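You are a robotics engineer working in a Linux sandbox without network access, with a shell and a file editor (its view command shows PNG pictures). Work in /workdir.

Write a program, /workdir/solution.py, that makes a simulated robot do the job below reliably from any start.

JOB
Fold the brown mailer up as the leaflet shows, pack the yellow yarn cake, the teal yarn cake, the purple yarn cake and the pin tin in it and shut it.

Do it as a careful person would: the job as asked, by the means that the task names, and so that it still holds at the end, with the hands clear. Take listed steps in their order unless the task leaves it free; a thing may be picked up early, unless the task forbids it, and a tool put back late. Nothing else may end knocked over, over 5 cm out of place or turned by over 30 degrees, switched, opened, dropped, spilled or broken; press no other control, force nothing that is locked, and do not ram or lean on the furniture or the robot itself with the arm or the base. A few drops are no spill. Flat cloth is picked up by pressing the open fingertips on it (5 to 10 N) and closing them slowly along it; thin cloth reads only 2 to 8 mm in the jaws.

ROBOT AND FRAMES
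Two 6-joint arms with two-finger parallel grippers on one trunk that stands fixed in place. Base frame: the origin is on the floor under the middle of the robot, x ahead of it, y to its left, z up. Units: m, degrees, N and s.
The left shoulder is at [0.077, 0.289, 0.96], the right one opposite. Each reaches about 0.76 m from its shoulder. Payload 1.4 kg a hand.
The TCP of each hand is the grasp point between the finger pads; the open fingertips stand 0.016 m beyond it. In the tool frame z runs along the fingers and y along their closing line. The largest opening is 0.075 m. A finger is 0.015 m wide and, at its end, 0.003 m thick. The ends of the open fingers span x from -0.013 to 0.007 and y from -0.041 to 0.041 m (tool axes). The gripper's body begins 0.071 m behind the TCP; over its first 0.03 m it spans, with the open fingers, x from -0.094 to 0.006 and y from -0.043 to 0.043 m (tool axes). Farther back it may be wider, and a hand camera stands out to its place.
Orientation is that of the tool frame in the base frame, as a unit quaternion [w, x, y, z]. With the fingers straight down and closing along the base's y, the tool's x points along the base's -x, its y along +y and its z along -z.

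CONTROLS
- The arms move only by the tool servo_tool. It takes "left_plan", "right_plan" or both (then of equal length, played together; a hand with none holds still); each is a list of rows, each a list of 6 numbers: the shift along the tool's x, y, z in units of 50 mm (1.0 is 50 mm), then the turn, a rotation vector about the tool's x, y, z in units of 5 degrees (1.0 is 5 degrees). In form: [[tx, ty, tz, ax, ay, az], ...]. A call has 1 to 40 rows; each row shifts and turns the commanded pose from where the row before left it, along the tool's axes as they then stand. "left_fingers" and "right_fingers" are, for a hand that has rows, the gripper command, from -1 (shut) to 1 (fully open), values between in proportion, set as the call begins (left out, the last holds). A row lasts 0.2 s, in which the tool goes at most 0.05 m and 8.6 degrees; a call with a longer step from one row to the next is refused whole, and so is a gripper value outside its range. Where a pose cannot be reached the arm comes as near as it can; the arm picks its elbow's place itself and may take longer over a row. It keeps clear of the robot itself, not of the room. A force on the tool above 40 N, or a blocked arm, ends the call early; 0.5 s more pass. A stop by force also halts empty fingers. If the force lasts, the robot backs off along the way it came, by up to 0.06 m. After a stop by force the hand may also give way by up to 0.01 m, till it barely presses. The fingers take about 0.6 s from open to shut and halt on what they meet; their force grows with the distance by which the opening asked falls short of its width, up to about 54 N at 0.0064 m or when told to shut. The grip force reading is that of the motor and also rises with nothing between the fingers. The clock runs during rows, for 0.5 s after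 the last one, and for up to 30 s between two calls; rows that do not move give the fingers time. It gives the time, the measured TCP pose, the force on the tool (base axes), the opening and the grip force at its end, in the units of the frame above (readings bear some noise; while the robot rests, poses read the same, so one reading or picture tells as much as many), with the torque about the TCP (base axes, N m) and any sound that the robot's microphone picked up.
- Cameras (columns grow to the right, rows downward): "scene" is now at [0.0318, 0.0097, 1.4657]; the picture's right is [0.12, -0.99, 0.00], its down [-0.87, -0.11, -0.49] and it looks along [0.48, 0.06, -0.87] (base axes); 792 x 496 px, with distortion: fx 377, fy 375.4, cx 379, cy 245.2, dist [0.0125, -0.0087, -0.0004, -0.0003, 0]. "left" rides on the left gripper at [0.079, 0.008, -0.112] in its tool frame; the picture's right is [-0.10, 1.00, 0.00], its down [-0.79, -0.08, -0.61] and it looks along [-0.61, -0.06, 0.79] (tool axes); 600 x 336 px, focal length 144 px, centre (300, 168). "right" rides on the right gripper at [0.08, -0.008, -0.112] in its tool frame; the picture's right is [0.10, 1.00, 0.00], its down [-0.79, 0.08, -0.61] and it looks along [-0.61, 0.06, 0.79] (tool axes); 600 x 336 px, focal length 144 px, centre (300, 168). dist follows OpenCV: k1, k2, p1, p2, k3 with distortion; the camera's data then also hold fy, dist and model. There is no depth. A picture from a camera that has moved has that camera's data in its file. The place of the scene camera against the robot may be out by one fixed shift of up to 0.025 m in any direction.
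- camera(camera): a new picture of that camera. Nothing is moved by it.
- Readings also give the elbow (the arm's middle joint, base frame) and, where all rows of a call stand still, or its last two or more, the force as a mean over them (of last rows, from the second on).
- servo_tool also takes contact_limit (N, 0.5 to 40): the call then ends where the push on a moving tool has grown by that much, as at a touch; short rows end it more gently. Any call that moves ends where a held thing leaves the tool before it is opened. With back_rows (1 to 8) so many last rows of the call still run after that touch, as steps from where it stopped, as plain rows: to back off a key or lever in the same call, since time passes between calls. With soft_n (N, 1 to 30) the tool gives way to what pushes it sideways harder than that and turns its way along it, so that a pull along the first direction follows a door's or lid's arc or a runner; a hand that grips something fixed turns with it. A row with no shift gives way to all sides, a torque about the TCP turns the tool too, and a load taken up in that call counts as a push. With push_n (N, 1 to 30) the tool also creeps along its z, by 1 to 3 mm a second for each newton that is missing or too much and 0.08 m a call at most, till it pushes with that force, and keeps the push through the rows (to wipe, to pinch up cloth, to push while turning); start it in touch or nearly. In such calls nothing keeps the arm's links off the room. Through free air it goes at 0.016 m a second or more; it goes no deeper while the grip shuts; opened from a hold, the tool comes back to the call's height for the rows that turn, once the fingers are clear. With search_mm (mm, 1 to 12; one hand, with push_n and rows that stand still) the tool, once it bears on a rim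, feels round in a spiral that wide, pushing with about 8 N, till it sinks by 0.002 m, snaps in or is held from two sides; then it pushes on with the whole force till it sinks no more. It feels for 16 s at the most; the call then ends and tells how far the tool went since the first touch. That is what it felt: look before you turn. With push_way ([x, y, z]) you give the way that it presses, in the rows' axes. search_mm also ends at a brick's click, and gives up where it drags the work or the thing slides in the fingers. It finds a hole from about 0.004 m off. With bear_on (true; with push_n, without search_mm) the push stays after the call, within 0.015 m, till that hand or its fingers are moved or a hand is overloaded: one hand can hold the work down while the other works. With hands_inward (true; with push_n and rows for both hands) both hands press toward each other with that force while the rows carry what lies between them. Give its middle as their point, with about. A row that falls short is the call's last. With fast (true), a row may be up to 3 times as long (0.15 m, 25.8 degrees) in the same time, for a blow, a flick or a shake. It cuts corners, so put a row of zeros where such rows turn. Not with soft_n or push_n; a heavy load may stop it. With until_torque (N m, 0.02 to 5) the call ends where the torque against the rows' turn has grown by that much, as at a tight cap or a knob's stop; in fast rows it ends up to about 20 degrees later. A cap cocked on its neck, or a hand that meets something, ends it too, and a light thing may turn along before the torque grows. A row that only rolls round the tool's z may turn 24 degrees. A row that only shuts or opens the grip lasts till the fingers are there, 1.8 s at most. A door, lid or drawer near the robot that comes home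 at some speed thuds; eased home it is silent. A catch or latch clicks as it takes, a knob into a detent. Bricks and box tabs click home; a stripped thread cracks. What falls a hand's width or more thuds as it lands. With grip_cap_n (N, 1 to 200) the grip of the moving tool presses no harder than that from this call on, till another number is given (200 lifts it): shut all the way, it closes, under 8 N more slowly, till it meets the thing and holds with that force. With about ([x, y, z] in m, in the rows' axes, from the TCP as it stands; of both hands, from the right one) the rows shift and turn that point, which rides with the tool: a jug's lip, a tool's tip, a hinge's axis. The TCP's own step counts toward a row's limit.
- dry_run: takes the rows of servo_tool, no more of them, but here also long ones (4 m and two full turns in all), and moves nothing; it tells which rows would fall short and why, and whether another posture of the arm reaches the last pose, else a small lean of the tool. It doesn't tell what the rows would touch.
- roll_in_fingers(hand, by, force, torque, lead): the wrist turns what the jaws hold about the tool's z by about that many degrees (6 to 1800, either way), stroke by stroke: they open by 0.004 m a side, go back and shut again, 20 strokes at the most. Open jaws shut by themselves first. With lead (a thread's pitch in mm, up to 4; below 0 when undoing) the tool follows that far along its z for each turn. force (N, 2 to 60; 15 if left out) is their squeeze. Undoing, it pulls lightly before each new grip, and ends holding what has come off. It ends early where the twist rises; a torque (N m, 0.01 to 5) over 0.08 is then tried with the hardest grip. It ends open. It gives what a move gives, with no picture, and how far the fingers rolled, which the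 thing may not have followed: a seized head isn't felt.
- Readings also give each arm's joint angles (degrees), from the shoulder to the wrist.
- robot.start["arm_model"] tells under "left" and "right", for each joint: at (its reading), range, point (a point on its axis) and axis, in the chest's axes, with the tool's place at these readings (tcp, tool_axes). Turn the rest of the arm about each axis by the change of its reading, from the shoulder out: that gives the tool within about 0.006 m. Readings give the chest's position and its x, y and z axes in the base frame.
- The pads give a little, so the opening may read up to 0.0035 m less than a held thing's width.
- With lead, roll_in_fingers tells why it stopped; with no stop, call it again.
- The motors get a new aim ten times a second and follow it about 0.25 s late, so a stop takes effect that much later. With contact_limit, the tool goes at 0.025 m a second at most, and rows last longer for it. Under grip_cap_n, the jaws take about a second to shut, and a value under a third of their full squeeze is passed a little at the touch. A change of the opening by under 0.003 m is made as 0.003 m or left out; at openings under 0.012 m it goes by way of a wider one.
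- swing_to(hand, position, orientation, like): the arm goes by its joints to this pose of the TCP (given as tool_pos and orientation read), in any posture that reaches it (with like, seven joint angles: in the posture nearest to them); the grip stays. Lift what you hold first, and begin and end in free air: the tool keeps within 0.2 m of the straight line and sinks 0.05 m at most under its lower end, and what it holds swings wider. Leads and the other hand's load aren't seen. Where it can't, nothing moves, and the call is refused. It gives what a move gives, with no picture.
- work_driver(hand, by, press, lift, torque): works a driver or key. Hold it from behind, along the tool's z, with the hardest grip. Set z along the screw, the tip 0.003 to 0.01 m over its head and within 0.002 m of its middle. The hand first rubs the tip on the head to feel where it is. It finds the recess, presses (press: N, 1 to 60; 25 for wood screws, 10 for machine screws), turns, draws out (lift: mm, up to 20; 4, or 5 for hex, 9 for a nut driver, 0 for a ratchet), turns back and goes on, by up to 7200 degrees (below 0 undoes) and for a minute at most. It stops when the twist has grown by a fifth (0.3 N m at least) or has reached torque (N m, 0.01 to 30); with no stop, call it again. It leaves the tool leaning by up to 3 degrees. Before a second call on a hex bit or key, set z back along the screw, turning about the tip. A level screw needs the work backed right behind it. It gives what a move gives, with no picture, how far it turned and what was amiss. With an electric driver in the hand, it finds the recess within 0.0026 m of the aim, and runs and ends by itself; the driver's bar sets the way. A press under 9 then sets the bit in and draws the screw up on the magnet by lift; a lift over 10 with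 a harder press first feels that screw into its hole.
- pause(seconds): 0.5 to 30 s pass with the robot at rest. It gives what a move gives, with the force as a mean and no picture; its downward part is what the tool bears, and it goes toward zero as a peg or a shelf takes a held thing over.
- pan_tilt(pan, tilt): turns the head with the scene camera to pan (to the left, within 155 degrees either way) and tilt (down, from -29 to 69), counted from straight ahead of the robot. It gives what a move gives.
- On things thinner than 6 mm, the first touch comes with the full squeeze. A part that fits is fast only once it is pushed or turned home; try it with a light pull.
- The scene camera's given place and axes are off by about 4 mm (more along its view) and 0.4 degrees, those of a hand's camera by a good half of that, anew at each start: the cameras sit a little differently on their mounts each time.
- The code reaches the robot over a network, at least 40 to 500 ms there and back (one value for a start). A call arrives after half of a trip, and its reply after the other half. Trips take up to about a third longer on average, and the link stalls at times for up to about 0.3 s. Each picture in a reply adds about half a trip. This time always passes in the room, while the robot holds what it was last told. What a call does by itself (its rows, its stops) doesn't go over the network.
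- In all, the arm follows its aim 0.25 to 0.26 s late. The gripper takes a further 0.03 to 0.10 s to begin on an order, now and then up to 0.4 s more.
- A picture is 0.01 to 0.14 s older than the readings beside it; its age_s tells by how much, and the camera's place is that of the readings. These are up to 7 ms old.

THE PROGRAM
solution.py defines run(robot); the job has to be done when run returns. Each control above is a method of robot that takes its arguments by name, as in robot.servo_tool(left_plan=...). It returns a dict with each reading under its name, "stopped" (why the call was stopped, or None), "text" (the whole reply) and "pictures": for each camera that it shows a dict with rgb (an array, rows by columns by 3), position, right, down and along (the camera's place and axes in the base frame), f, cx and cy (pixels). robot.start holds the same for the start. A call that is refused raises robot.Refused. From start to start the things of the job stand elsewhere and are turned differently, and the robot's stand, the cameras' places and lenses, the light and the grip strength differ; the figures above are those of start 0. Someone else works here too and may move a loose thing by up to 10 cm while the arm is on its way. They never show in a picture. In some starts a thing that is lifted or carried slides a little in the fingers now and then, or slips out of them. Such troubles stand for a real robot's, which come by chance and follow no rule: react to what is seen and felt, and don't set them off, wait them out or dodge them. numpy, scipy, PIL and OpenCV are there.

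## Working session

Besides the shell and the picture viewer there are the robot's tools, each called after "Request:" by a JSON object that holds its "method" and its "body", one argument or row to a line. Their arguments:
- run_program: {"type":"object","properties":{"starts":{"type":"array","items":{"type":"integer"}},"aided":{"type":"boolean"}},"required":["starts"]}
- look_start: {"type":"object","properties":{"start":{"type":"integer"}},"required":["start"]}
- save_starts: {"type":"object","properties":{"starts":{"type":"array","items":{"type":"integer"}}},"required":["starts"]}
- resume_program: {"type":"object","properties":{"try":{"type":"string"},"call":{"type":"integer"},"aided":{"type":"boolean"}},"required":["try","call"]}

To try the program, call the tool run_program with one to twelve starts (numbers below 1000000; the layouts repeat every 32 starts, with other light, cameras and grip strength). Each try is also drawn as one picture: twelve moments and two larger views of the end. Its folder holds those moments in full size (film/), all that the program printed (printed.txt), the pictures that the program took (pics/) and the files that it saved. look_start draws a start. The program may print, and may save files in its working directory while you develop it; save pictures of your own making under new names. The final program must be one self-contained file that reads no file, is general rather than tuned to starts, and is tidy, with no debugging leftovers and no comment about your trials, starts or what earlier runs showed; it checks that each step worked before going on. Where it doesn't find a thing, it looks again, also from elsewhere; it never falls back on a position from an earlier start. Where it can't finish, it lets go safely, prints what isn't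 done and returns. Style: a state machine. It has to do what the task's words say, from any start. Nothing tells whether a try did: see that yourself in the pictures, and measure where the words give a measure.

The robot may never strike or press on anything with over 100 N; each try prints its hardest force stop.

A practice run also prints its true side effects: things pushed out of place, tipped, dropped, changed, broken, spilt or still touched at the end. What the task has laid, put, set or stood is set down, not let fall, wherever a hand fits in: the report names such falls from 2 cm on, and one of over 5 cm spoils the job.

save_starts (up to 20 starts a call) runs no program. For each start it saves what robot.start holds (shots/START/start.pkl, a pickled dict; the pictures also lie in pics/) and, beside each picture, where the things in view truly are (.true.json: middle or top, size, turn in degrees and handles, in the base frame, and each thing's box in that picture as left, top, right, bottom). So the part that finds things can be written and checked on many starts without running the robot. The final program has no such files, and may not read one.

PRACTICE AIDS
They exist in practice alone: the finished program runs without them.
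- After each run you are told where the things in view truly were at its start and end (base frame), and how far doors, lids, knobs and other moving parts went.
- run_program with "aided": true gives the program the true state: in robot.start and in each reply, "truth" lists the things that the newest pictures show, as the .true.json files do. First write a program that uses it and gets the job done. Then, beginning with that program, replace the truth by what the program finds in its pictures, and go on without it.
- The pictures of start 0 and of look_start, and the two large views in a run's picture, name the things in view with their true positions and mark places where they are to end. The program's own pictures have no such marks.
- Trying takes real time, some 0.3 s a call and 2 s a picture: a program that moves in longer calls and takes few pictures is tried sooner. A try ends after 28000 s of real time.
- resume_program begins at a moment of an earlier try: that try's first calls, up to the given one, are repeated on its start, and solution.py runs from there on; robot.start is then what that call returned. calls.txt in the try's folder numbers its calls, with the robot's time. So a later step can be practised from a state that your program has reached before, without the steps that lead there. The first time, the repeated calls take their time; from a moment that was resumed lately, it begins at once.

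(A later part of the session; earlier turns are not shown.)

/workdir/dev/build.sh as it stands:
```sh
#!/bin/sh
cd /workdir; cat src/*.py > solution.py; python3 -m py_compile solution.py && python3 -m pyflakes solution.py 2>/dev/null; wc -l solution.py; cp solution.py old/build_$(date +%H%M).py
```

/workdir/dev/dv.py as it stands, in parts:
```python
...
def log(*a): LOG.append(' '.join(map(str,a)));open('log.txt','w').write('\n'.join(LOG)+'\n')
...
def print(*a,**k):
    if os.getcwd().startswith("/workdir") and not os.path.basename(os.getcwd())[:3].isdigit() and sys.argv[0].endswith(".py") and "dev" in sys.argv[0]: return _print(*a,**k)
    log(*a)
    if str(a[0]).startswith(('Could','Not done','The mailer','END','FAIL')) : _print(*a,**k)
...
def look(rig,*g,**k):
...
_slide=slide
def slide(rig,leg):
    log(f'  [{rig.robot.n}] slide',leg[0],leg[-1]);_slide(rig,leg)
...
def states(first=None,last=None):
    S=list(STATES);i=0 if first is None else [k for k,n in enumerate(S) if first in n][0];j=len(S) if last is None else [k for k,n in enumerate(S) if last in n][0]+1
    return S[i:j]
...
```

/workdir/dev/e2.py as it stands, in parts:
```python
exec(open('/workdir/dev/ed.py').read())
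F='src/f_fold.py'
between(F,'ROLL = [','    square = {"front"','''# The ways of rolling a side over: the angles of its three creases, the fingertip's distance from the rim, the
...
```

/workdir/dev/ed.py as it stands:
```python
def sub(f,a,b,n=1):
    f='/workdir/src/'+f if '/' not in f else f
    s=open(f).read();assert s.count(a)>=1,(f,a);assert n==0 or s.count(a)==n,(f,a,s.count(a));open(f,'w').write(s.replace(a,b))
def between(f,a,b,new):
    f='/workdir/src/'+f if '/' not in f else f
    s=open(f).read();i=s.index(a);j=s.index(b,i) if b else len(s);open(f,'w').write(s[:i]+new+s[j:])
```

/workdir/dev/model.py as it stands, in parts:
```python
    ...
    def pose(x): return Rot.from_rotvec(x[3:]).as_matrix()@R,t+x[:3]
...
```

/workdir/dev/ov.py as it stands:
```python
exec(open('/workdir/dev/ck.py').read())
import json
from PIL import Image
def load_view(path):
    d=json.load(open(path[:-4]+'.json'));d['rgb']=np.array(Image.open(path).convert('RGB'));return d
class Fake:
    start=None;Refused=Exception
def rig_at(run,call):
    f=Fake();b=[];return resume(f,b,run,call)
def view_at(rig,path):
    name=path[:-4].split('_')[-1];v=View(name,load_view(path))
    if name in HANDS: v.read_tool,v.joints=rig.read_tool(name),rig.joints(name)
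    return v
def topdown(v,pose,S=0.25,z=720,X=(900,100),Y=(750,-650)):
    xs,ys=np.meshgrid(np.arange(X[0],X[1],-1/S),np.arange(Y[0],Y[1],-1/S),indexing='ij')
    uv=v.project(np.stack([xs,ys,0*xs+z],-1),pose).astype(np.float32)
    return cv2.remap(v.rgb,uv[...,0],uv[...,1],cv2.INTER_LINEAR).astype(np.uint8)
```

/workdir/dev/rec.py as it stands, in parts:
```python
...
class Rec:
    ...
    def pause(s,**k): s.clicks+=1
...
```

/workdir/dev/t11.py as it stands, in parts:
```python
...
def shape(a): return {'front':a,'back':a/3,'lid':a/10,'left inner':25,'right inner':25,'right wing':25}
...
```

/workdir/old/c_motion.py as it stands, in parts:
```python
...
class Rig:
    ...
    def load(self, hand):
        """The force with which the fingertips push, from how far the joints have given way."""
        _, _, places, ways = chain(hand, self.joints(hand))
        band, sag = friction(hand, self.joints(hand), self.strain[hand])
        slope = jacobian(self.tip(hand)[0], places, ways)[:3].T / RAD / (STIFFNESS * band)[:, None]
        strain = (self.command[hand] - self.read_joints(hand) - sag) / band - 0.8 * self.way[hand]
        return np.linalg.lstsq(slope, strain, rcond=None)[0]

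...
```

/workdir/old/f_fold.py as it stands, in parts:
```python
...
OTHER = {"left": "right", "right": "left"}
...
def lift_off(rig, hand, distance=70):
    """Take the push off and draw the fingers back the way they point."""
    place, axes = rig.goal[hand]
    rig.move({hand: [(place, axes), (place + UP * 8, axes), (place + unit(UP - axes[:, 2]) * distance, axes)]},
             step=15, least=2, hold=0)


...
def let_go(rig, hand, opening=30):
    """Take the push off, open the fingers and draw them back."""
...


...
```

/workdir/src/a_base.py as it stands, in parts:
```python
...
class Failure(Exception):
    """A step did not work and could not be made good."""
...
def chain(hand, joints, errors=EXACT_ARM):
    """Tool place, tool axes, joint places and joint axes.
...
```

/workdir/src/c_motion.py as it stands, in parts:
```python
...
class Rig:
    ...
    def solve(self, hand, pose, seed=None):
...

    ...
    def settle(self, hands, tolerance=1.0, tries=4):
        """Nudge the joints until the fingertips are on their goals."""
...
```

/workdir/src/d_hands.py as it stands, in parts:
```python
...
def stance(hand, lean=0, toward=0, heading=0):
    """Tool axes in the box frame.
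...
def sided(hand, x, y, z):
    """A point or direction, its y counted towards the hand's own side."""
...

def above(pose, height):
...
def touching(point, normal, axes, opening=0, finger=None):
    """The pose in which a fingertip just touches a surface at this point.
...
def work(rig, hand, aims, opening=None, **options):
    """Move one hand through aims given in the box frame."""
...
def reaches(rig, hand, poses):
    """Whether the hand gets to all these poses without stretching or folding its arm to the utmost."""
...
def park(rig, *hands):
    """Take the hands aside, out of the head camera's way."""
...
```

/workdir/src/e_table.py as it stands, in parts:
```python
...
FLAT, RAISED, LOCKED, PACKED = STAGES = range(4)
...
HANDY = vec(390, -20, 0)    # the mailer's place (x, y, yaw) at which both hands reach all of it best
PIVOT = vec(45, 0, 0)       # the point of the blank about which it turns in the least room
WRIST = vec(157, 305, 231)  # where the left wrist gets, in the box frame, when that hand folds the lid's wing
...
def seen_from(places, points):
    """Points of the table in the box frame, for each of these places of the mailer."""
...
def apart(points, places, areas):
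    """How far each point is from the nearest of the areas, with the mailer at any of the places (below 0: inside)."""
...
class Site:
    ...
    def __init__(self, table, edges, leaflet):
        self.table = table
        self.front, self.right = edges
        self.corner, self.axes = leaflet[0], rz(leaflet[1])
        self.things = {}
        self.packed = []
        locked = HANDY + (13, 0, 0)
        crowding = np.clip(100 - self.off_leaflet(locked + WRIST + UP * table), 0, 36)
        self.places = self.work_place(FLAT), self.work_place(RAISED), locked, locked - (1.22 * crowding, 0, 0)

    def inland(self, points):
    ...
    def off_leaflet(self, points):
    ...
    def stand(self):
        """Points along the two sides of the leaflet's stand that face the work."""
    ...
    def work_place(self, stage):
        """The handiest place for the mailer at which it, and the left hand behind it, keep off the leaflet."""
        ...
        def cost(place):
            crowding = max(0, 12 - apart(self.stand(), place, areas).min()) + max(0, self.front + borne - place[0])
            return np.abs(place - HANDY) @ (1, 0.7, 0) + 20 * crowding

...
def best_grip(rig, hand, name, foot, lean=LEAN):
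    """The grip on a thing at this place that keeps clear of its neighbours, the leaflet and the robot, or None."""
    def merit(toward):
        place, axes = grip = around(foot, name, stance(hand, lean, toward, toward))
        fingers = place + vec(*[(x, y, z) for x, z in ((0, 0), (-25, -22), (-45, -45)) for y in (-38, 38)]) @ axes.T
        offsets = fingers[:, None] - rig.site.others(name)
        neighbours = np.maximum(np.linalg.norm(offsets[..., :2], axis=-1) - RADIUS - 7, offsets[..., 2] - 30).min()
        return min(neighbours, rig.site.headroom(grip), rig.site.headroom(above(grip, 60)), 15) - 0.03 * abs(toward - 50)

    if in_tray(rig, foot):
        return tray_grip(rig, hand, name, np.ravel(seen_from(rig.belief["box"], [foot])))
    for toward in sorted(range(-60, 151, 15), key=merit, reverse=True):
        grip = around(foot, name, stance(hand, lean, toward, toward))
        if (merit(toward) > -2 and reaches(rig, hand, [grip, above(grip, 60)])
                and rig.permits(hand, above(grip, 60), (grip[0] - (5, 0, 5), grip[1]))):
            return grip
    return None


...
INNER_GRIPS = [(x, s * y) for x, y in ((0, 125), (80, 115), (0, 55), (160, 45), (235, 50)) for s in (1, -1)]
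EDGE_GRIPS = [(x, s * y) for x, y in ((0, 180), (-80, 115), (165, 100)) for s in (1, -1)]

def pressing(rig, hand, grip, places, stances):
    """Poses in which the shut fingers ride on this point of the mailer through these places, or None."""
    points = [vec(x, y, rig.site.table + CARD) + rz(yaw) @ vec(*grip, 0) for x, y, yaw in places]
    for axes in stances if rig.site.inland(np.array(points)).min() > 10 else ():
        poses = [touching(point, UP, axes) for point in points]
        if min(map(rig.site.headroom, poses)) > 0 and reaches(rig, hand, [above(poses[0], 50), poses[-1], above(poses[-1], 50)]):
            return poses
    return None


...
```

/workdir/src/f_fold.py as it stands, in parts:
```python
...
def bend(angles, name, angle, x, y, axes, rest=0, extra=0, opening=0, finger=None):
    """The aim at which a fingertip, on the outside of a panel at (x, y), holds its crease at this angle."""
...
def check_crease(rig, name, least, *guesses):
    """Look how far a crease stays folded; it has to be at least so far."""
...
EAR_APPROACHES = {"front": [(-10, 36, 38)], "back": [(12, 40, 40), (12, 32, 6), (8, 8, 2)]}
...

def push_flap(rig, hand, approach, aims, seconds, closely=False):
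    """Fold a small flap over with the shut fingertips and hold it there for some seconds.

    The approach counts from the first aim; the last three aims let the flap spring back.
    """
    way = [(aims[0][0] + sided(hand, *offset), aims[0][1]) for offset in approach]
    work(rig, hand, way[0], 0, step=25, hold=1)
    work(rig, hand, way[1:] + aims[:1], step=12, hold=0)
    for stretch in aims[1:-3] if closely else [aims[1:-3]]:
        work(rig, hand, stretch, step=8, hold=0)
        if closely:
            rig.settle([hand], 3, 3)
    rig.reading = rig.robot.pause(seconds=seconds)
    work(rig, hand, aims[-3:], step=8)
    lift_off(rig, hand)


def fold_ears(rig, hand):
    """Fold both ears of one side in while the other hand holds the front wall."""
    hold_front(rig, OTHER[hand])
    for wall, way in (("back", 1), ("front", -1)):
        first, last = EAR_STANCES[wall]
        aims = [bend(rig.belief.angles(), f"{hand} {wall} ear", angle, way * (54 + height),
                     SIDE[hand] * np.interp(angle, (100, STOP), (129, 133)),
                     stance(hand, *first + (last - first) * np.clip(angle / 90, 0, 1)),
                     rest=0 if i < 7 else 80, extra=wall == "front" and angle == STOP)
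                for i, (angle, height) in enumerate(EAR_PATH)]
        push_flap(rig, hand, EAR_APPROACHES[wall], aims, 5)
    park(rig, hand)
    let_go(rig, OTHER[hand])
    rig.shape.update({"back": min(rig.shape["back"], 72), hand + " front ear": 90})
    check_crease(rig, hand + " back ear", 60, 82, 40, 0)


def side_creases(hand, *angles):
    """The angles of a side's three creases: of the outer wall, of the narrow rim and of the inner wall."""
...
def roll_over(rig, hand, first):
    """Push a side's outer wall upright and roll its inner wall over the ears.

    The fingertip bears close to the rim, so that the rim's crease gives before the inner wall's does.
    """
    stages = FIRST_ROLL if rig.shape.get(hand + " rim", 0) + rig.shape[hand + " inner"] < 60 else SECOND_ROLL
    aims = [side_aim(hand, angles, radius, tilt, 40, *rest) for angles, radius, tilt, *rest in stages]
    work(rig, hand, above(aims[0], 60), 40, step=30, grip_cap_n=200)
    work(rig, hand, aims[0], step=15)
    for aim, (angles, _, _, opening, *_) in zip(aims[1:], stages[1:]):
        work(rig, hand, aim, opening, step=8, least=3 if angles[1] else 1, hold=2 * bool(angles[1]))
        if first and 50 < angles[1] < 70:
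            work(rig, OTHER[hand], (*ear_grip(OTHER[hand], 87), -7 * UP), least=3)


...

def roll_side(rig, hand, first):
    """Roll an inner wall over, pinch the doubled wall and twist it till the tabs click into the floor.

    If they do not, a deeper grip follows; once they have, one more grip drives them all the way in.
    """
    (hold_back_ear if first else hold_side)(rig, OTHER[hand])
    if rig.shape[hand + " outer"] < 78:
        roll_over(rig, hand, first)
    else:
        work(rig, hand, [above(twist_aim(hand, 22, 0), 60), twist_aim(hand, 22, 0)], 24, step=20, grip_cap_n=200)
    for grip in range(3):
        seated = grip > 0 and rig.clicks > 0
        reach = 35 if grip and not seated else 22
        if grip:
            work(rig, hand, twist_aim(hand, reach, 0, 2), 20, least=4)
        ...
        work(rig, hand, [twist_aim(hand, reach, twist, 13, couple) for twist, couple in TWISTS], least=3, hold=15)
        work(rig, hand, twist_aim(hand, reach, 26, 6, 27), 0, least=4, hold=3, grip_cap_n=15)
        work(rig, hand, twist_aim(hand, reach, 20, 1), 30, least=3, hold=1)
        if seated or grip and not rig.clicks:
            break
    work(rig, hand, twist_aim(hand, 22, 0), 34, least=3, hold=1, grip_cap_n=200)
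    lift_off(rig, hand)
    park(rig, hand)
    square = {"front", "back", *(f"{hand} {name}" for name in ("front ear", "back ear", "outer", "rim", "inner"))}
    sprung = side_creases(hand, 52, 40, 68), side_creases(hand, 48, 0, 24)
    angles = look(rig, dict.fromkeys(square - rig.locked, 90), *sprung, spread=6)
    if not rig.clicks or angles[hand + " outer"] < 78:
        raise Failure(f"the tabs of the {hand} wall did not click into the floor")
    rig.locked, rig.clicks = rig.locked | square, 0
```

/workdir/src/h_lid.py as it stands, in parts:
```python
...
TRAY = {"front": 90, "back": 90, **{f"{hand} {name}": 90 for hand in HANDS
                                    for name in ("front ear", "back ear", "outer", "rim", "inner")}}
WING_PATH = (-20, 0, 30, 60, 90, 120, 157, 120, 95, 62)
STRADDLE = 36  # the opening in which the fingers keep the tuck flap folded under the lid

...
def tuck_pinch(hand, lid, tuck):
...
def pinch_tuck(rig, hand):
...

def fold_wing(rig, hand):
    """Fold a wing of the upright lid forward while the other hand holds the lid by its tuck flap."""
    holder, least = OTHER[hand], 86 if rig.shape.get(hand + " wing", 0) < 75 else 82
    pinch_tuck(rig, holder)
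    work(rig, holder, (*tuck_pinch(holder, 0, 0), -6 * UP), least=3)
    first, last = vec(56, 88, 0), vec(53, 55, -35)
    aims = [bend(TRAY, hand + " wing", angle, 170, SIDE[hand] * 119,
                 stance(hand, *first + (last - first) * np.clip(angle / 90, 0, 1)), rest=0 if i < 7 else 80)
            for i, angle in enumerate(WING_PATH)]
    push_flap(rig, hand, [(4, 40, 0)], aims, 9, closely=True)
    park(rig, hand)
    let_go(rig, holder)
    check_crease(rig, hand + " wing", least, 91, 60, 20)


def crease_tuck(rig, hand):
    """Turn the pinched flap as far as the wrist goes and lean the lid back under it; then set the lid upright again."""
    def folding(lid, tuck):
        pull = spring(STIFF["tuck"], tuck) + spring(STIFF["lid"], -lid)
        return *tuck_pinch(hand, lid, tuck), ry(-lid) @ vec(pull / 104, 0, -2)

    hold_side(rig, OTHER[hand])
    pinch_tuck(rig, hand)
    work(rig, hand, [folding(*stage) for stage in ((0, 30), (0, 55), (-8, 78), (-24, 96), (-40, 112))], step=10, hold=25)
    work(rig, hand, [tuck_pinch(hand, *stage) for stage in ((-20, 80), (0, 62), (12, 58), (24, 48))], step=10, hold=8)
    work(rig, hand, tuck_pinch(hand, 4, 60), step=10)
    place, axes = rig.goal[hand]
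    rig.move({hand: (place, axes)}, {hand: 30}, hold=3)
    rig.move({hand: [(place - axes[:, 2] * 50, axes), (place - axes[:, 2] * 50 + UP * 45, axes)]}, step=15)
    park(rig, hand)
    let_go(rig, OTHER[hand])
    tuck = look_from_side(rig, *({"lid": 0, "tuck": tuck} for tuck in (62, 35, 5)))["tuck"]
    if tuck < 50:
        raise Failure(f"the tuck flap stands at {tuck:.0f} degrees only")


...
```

```bash
cd /workdir && cat > dev/e1.py <<'E'
exec(open('/workdir/dev/ed.py').read())
# wing
sub('h_lid.py','WING_PATH = (-20, 0, 30, 60, 90, 120, 157, 120, 95, 62)\n',
 'WING_PATH = (0, 119), (30, 116), (60, 113), (90, 114), (120, 118), (157, 119), (157, 119)  # angle, fingertip\'s y\n')
between('h_lid.py','def fold_wing','def crease_tuck','''def fold_wing(rig, hand):
    """Fold a wing of the upright lid forward while the other hand holds the lid by its tuck flap."""
    holder, least = OTHER[hand], 86 if rig.shape.get(hand + " wing", 0) < 75 else 82
    first, last = vec(56, 88, 0), vec(53, 55, -35)
    pinch_tuck(rig, holder)
    gripped = rig.tip(holder)[0]

    def pushed(angle, y=119, rest=0, offset=(0, 0, 0)):
        """The aim follows the lid, which leans as far as the hand that holds it gives way."""
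        axes = stance(hand, *first + (last - first) * np.clip(angle / 90, 0, 1))
        place, axes, push = bend(TRAY, hand + " wing", angle, 170, SIDE[hand] * y, axes, rest)
        return place + sided(hand, *offset) + (rig.tip(holder)[0] - gripped) * (0.6, 1, 0), axes, push

    work(rig, holder, (*tuck_pinch(holder, 0, 0), -6 * UP), least=3)
    work(rig, hand, pushed(-20, offset=(4, 40, 0))[:2], 0, step=25, hold=1)
    work(rig, hand, pushed(-20), step=12, hold=0)
    for stage in WING_PATH:
        work(rig, hand, pushed(*stage), step=8, hold=0)
        rig.settle([hand], 3, 3)
    rig.reading = rig.robot.pause(seconds=9)
    work(rig, hand, [pushed(angle, rest=80) for angle in (120, 95, 62)], step=8)
    lift_off(rig, hand)
    park(rig, hand)
    let_go(rig, holder)
    check_crease(rig, hand + " wing", least, 91, 60, 20)


''')
between('f_fold.py','def push_flap','def fold_ears','''def push_ear(rig, hand, approach, aims):
    """Fold an ear over with the shut fingertips and hold it there for some seconds.

    The approach counts from the first aim; the last three aims let the ear spring back.
    """
    way = [(aims[0][0] + sided(hand, *offset), aims[0][1]) for offset in approach]
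    work(rig, hand, way[0], 0, step=25, hold=1)
    work(rig, hand, way[1:] + aims[:1], step=12, hold=0)
    work(rig, hand, aims[1:-3], step=8, hold=0)
    rig.reading = rig.robot.pause(seconds=5)
    work(rig, hand, aims[-3:], step=8)
    lift_off(rig, hand)


''')
sub('f_fold.py','push_flap(rig, hand, EAR_APPROACHES[wall], aims, 5)','push_ear(rig, hand, EAR_APPROACHES[wall], aims)')
# roll retry
sub('f_fold.py','''def roll_side(rig, hand, first):''','''def look_at_side(rig, hand):
    """Look whether a side that was rolled stands or has sprung back; gives the creases that its tabs lock."""
    square = {"front", "back", *(f"{hand} {name}" for name in ("front ear", "back ear", "outer", "rim", "inner"))}
    sprung = side_creases(hand, 52, 40, 68), side_creases(hand, 48, 0, 24)
    look(rig, dict.fromkeys(square - rig.locked, 90), *sprung, spread=6)
    return square


def roll_side(rig, hand, first):''')
sub('f_fold.py','''    (hold_back_ear if first else hold_side)(rig, OTHER[hand])
''','''    if hand + " rim" in rig.shape:
        look_at_side(rig, hand)
    (hold_back_ear if first else hold_side)(rig, OTHER[hand])
    rig.shape.setdefault(hand + " rim", 0)
''')
between('f_fold.py','''    square = {"front", "back", *(f"{hand} {name}" for name in ("front ear", "back ear", "outer", "rim", "inner"))}
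    sprung = side_creases(hand, 52, 40, 68), side_creases(hand, 48, 0, 24)
    angles = look''','        raise Failure(f"the tabs of','''    square = look_at_side(rig, hand)
    if not rig.clicks or rig.shape[hand + " outer"] < 78:
''')
sub('f_fold.py','rig.shape.get(hand + " rim", 0) + rig.shape[hand + " inner"]','rig.shape[hand + " rim"] + rig.shape[hand + " inner"]')
# slides
between('e_table.py','def pressing','def slide','''def crowding(rig, hand, poses):
    """By how much the hand, or the wrist behind it, comes nearer to the leaflet in these poses than is comfortable."""
    wrists = np.array([chain(hand, rig.solve(hand, pose)[0])[2][3:] for pose in poses[::2] + poses[-1:]])
    return max(0, 20 - min(map(rig.site.headroom, poses)), 90 - rig.site.off_leaflet(wrists).min())


def pressing(rig, hand, grip, places, stances):
    """The crowding and the poses with which the shut fingers ride on this point of the mailer through these places."""
    points = [vec(x, y, rig.site.table + CARD) + rz(yaw) @ vec(*grip, 0) for x, y, yaw in places]
    ways = []
    for axes in stances if rig.site.inland(np.array(points)).min() > 10 else ():
        poses = [touching(point, UP, axes) for point in points]
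        if min(map(rig.site.headroom, poses)) > 0 and reaches(rig, hand, [above(poses[0], 50), poses[-1], above(poses[-1], 50)]):
            ways.append((crowding(rig, hand, poses), poses))
            if not ways[-1][0]:
                break
    return min(ways, key=lambda way: way[0], default=None)


def sliding_paths(rig, places):
    """For each hand a path on the mailer: far apart on the blank, and in front of the back wall once that stands."""
    options, walled = {}, rig.shape.get("back", 0) > 10
    for hand in HANDS:
        if walled:
            grips, stances = [(-5, SIDE[hand] * y) for y in (128, 108, 88)], [rz(places[0][2]) @ stance(hand, 33, 90, 90)]
        else:
            grips = INNER_GRIPS + ([] if rig.shape else EDGE_GRIPS)
            stances = stance(hand, 15, 90), stance(hand, 25, 45), stance(hand, 35, 45)
        options[hand] = [way for grip in grips if (way := pressing(rig, hand, grip, places, stances))]

    def merit(pair):
        left, right = (np.array([pose[0] for pose in path]) for _, path in pair)
        awkward = sum(np.abs(path[:, 0] - 400).max() for path in (left, right)) + np.abs(left + right)[:, 1].max()
        return min(np.linalg.norm(left[0] - right[0]), 260) - awkward / 4 - 20 * max(0, 140 - (left - right)[:, 1].min())

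    pairs = [pair for pair in itertools.product(options["left"], options["right"]) if walled or merit(pair) >= 0]
    if not pairs:
        return None
    (_, left), (_, right) = max(pairs, key=lambda pair: merit(pair) - 3 * sum(way[0] for way in pair))
    return {"left": left, "right": right}


''')
sub('e_table.py','        crowding = np.clip(100 - self.off_leaflet(locked + WRIST + UP * table), 0, 36)\n        self.places = self.work_place(FLAT), self.work_place(RAISED), locked, locked - (1.22 * crowding, 0, 0)',
 '        shortfall = np.clip(100 - self.off_leaflet(locked + WRIST + UP * table), 0, 36)\n        self.places = self.work_place(FLAT), self.work_place(RAISED), locked, locked - (1.22 * shortfall, 0, 0)')
sub('e_table.py','''            crowding = max(0, 12 - apart(self.stand(), place, areas).min()) + max(0, self.front + borne - place[0])
            return np.abs(place - HANDY) @ (1, 0.7, 0) + 20 * crowding''','''            lack = max(0, 12 - apart(self.stand(), place, areas).min()) + max(0, self.front + borne - place[0])
            return np.abs(place - HANDY) @ (1, 0.7, 0) + 20 * lack''')
sub('e_table.py','(grip[0] - (5, 0, 5), grip[1])','(grip[0] - (8, 0, 6), grip[1])')
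E
python3 dev/e1.py && grep -n "push_flap\|closely=" src/*.py dev/dv.py; cat > dev/t35.py <<'E'
exec(open('/workdir/dev/ov.py').read())
old={};exec(''.join(open(f).read() for f in sorted(glob.glob('/workdir/old/src_0650/*.py'))),old)
import builtins
for run in sys.argv[1:]:
    L=open(f'runs/{run}/log.txt').read();S=pickle.load(open(f'runs/{run}/states.pkl','rb'))
    for c,a,b in re.findall(r'\[(\d+)\] slide \[(.*?)\] \[(.*?)\]',L):
        c=int(c)
        if c not in S: continue
        _p=print;print=lambda *a,**k:None
        r=rig_at(run,c);print=_p
        a,b=(np.array(v.split(),float) for v in(a,b));f,l=(p+rz(p[2])@PIVOT for p in(a,b));way=np.linspace(f,l,9);leg=way-[rz(y)@PIVOT for y in way[:,2]];out=[]
        for sp in(old['sliding_paths'],sliding_paths):
            t=time.time()
            for count in(9,7,5,3):
                pl=leg[:count:2]
                if(count==3 or abs(pl[-1][2]-pl[0][2])<50) and(paths:=sp(r,pl)): break
            if not paths: out.append('none');continue
            P=paths['left'];w=min(r.site.off_leaflet(chain('left',r.solve('left',p)[0])[2][3:]).min() for p in P)
            out.append(f"n{count} L{np.ravel(seen_from(a,[P[0][0]])).round()} R{np.ravel(seen_from(a,[paths['right'][0][0]])).round()} hull{min(map(r.site.headroom,P)):.0f} wrist{w:.0f} t{time.time()-t:.1f}")
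        print(run,c,out[0],'' if out[0][:-4]==out[1][:-4] else '  ->  '+out[1])
E
python3 dev/t35.py $(cd runs; ls -d 148_* 144_*) 2>&1 | cut -c1-200
```

```text
144_start203 66 n9 L[ -0. 180.] R[  80. -115.] hull11 wrist99 t0.4   ->  n9 L[ -0. 180.] R[  80. -115.] hull36 wrist145 t0.6
144_start203 75 n9 L[ -0. 180.] R[  80. -115.] hull88 wrist186 t0.4 
144_start203 226 n9 L[ -5. 128.] R[  -5. -128.] hull143 wrist236 t0.1 
144_start206 58 n9 L[  0. 125.] R[   0. -180.] hull19 wrist92 t0.3   ->  n9 L[  0. 125.] R[   0. -180.] hull53 wrist144 t0.7
144_start206 67 n9 L[ -0. 180.] R[  -0. -125.] hull25 wrist98 t0.4 
144_start206 204 n9 L[ -5. 128.] R[  -5. -128.] hull69 wrist149 t0.1 
144_start211 58 n3 L[ -80. -115.] R[160. -45.] hull86 wrist207 t0.4 
144_start211 64 n3 L[ -80. -115.] R[ 165. -100.] hull74 wrist228 t0.4 
144_start211 70 n5 L[-80. 115.] R[  80. -115.] hull47 wrist140 t0.5 
144_start211 77 n5 L[-80. 115.] R[   0. -180.] hull41 wrist146 t0.4 
144_start211 84 n9 L[-80. 115.] R[   0. -125.] hull33 wrist192 t0.4 
144_start211 93 n9 L[  0. 180.] R[  -0. -125.] hull77 wrist159 t0.4 
144_start211 102 n9 L[  0. 180.] R[  -0. -125.] hull113 wrist229 t0.4 
144_start211 205 n9 L[ -0. 125.] R[   0. -125.] hull113 wrist247 t0.2 
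144_start219 57 n5 L[235. -50.] R[  0. -55.] hull30 wrist82 t0.3   ->  n5 L[160.  45.] R[   0. -180.] hull28 wrist92 t0.4
144_start219 64 n7 L[ 80. 115.] R[   0. -125.] hull8 wrist97 t0.4 
144_start219 72 n9 L[ 80. 115.] R[   0. -125.] hull10 wrist112 t0.3   ->  n9 L[ 80. 115.] R[   0. -125.] hull18 wrist123 t0.6
144_start219 81 n9 L[ -0. 180.] R[  -0. -125.] hull45 wrist130 t0.3 
144_start219 206 n9 L[ -5. 128.] R[  -5. -128.] hull87 wrist179 t0.1 
144_start219 215 n9 L[ -5. 128.] R[  -5. -128.] hull96 wrist184 t0.1 
148_start212 67 n9 L[ 80. 115.] R[   0. -180.] hull60 wrist143 t0.3 
148_start212 76 n9 L[ 80. 115.] R[  -0. -180.] hull63 wrist147 t0.3 
148_start212 85 n9 L[  0. 180.] R[  -0. -180.] hull42 wrist157 t0.4 
148_start212 94 n9 L[  0. 180.] R[   0. -125.] hull72 wrist157 t0.4 
148_start215 80 n9 L[ -0. 180.] R[  80. -115.] hull63 wrist137 t0.4 
148_start215 206 n9 L[ -5. 128.] R[  -5. -128.] hull97 wrist180 t0.1 
148_start217 122 n3 L[ 165. -100.] R[ -80. -115.] hull35 wrist106 t0.2 
148_start217 128 n3 L[235. -50.] R[ 0. 55.] hull9 wrist78 t0.3   ->  n3 L[235. -50.] R[ 0. 55.] hull35 wrist130 t0.4
148_start217 134 n5 L[235.  50.] R[ -0. -55.] hull5 wrist94 t0.3   ->  n5 L[160.  45.] R[ -80. -115.] hull32 wrist89 t0.7
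148_start217 141 n7 L[235.  50.] R[ -0. -55.] hull4 wrist43 t0.4   ->  n7 L[ 80. 115.] R[   0. -125.] hull38 wrist109 t0.6
148_start217 149 n9 L[ -0. 180.] R[  -0. -125.] hull21 wrist133 t0.4 
148_start217 158 n9 L[  0. 180.] R[   0. -125.] hull65 wrist133 t0.3 
148_start222 97 n7 L[  0. 125.] R[ 165. -100.] hull47 wrist149 t0.4 
148_start222 105 n9 L[  0. 125.] R[  80. -115.] hull103 wrist188 t0.4 
148_start222 114 n9 L[  0. 180.] R[   0. -125.] hull113 wrist226 t0.4 
148_start227 99 n9 L[ 80. 115.] R[  -0. -180.] hull58 wrist123 t0.4 
148_start227 108 n9 L[  0. 180.] R[  -0. -180.] hull105 wrist180 t0.4 
148_start231 95 n9 L[ -0. 180.] R[  -0. -125.] hull87 wrist167 t0.4 
148_start231 104 n9 L[  0. 180.] R[   0. -125.] hull113 wrist225 t0.3 
148_start238 68 n9 L[  0. 125.] R[  80. -115.] hull19 wrist96 t0.3   ->  n9 L[  0. 125.] R[  80. -115.] hull52 wrist147 t0.7
148_start238 77 n9 L[ -0. 180.] R[   0. -125.] hull27 wrist103 t0.4 
148_start255 99 n9 L[-80. 115.] R[   0. -180.] hull63 wrist170 t0.5 
148_start255 108 n9 L[  0. 180.] R[  -0. -180.] hull124 wrist196 t0.4 
148_start255 235 n9 L[ -5. 128.] R[  -5. -128.] hull163 wrist263 t0.1 
```

```bash
cd /workdir && sh dev/build.sh && grep -n "open(\|exec(\|pickle\|truth" solution.py
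```

```text
2023 solution.py
```

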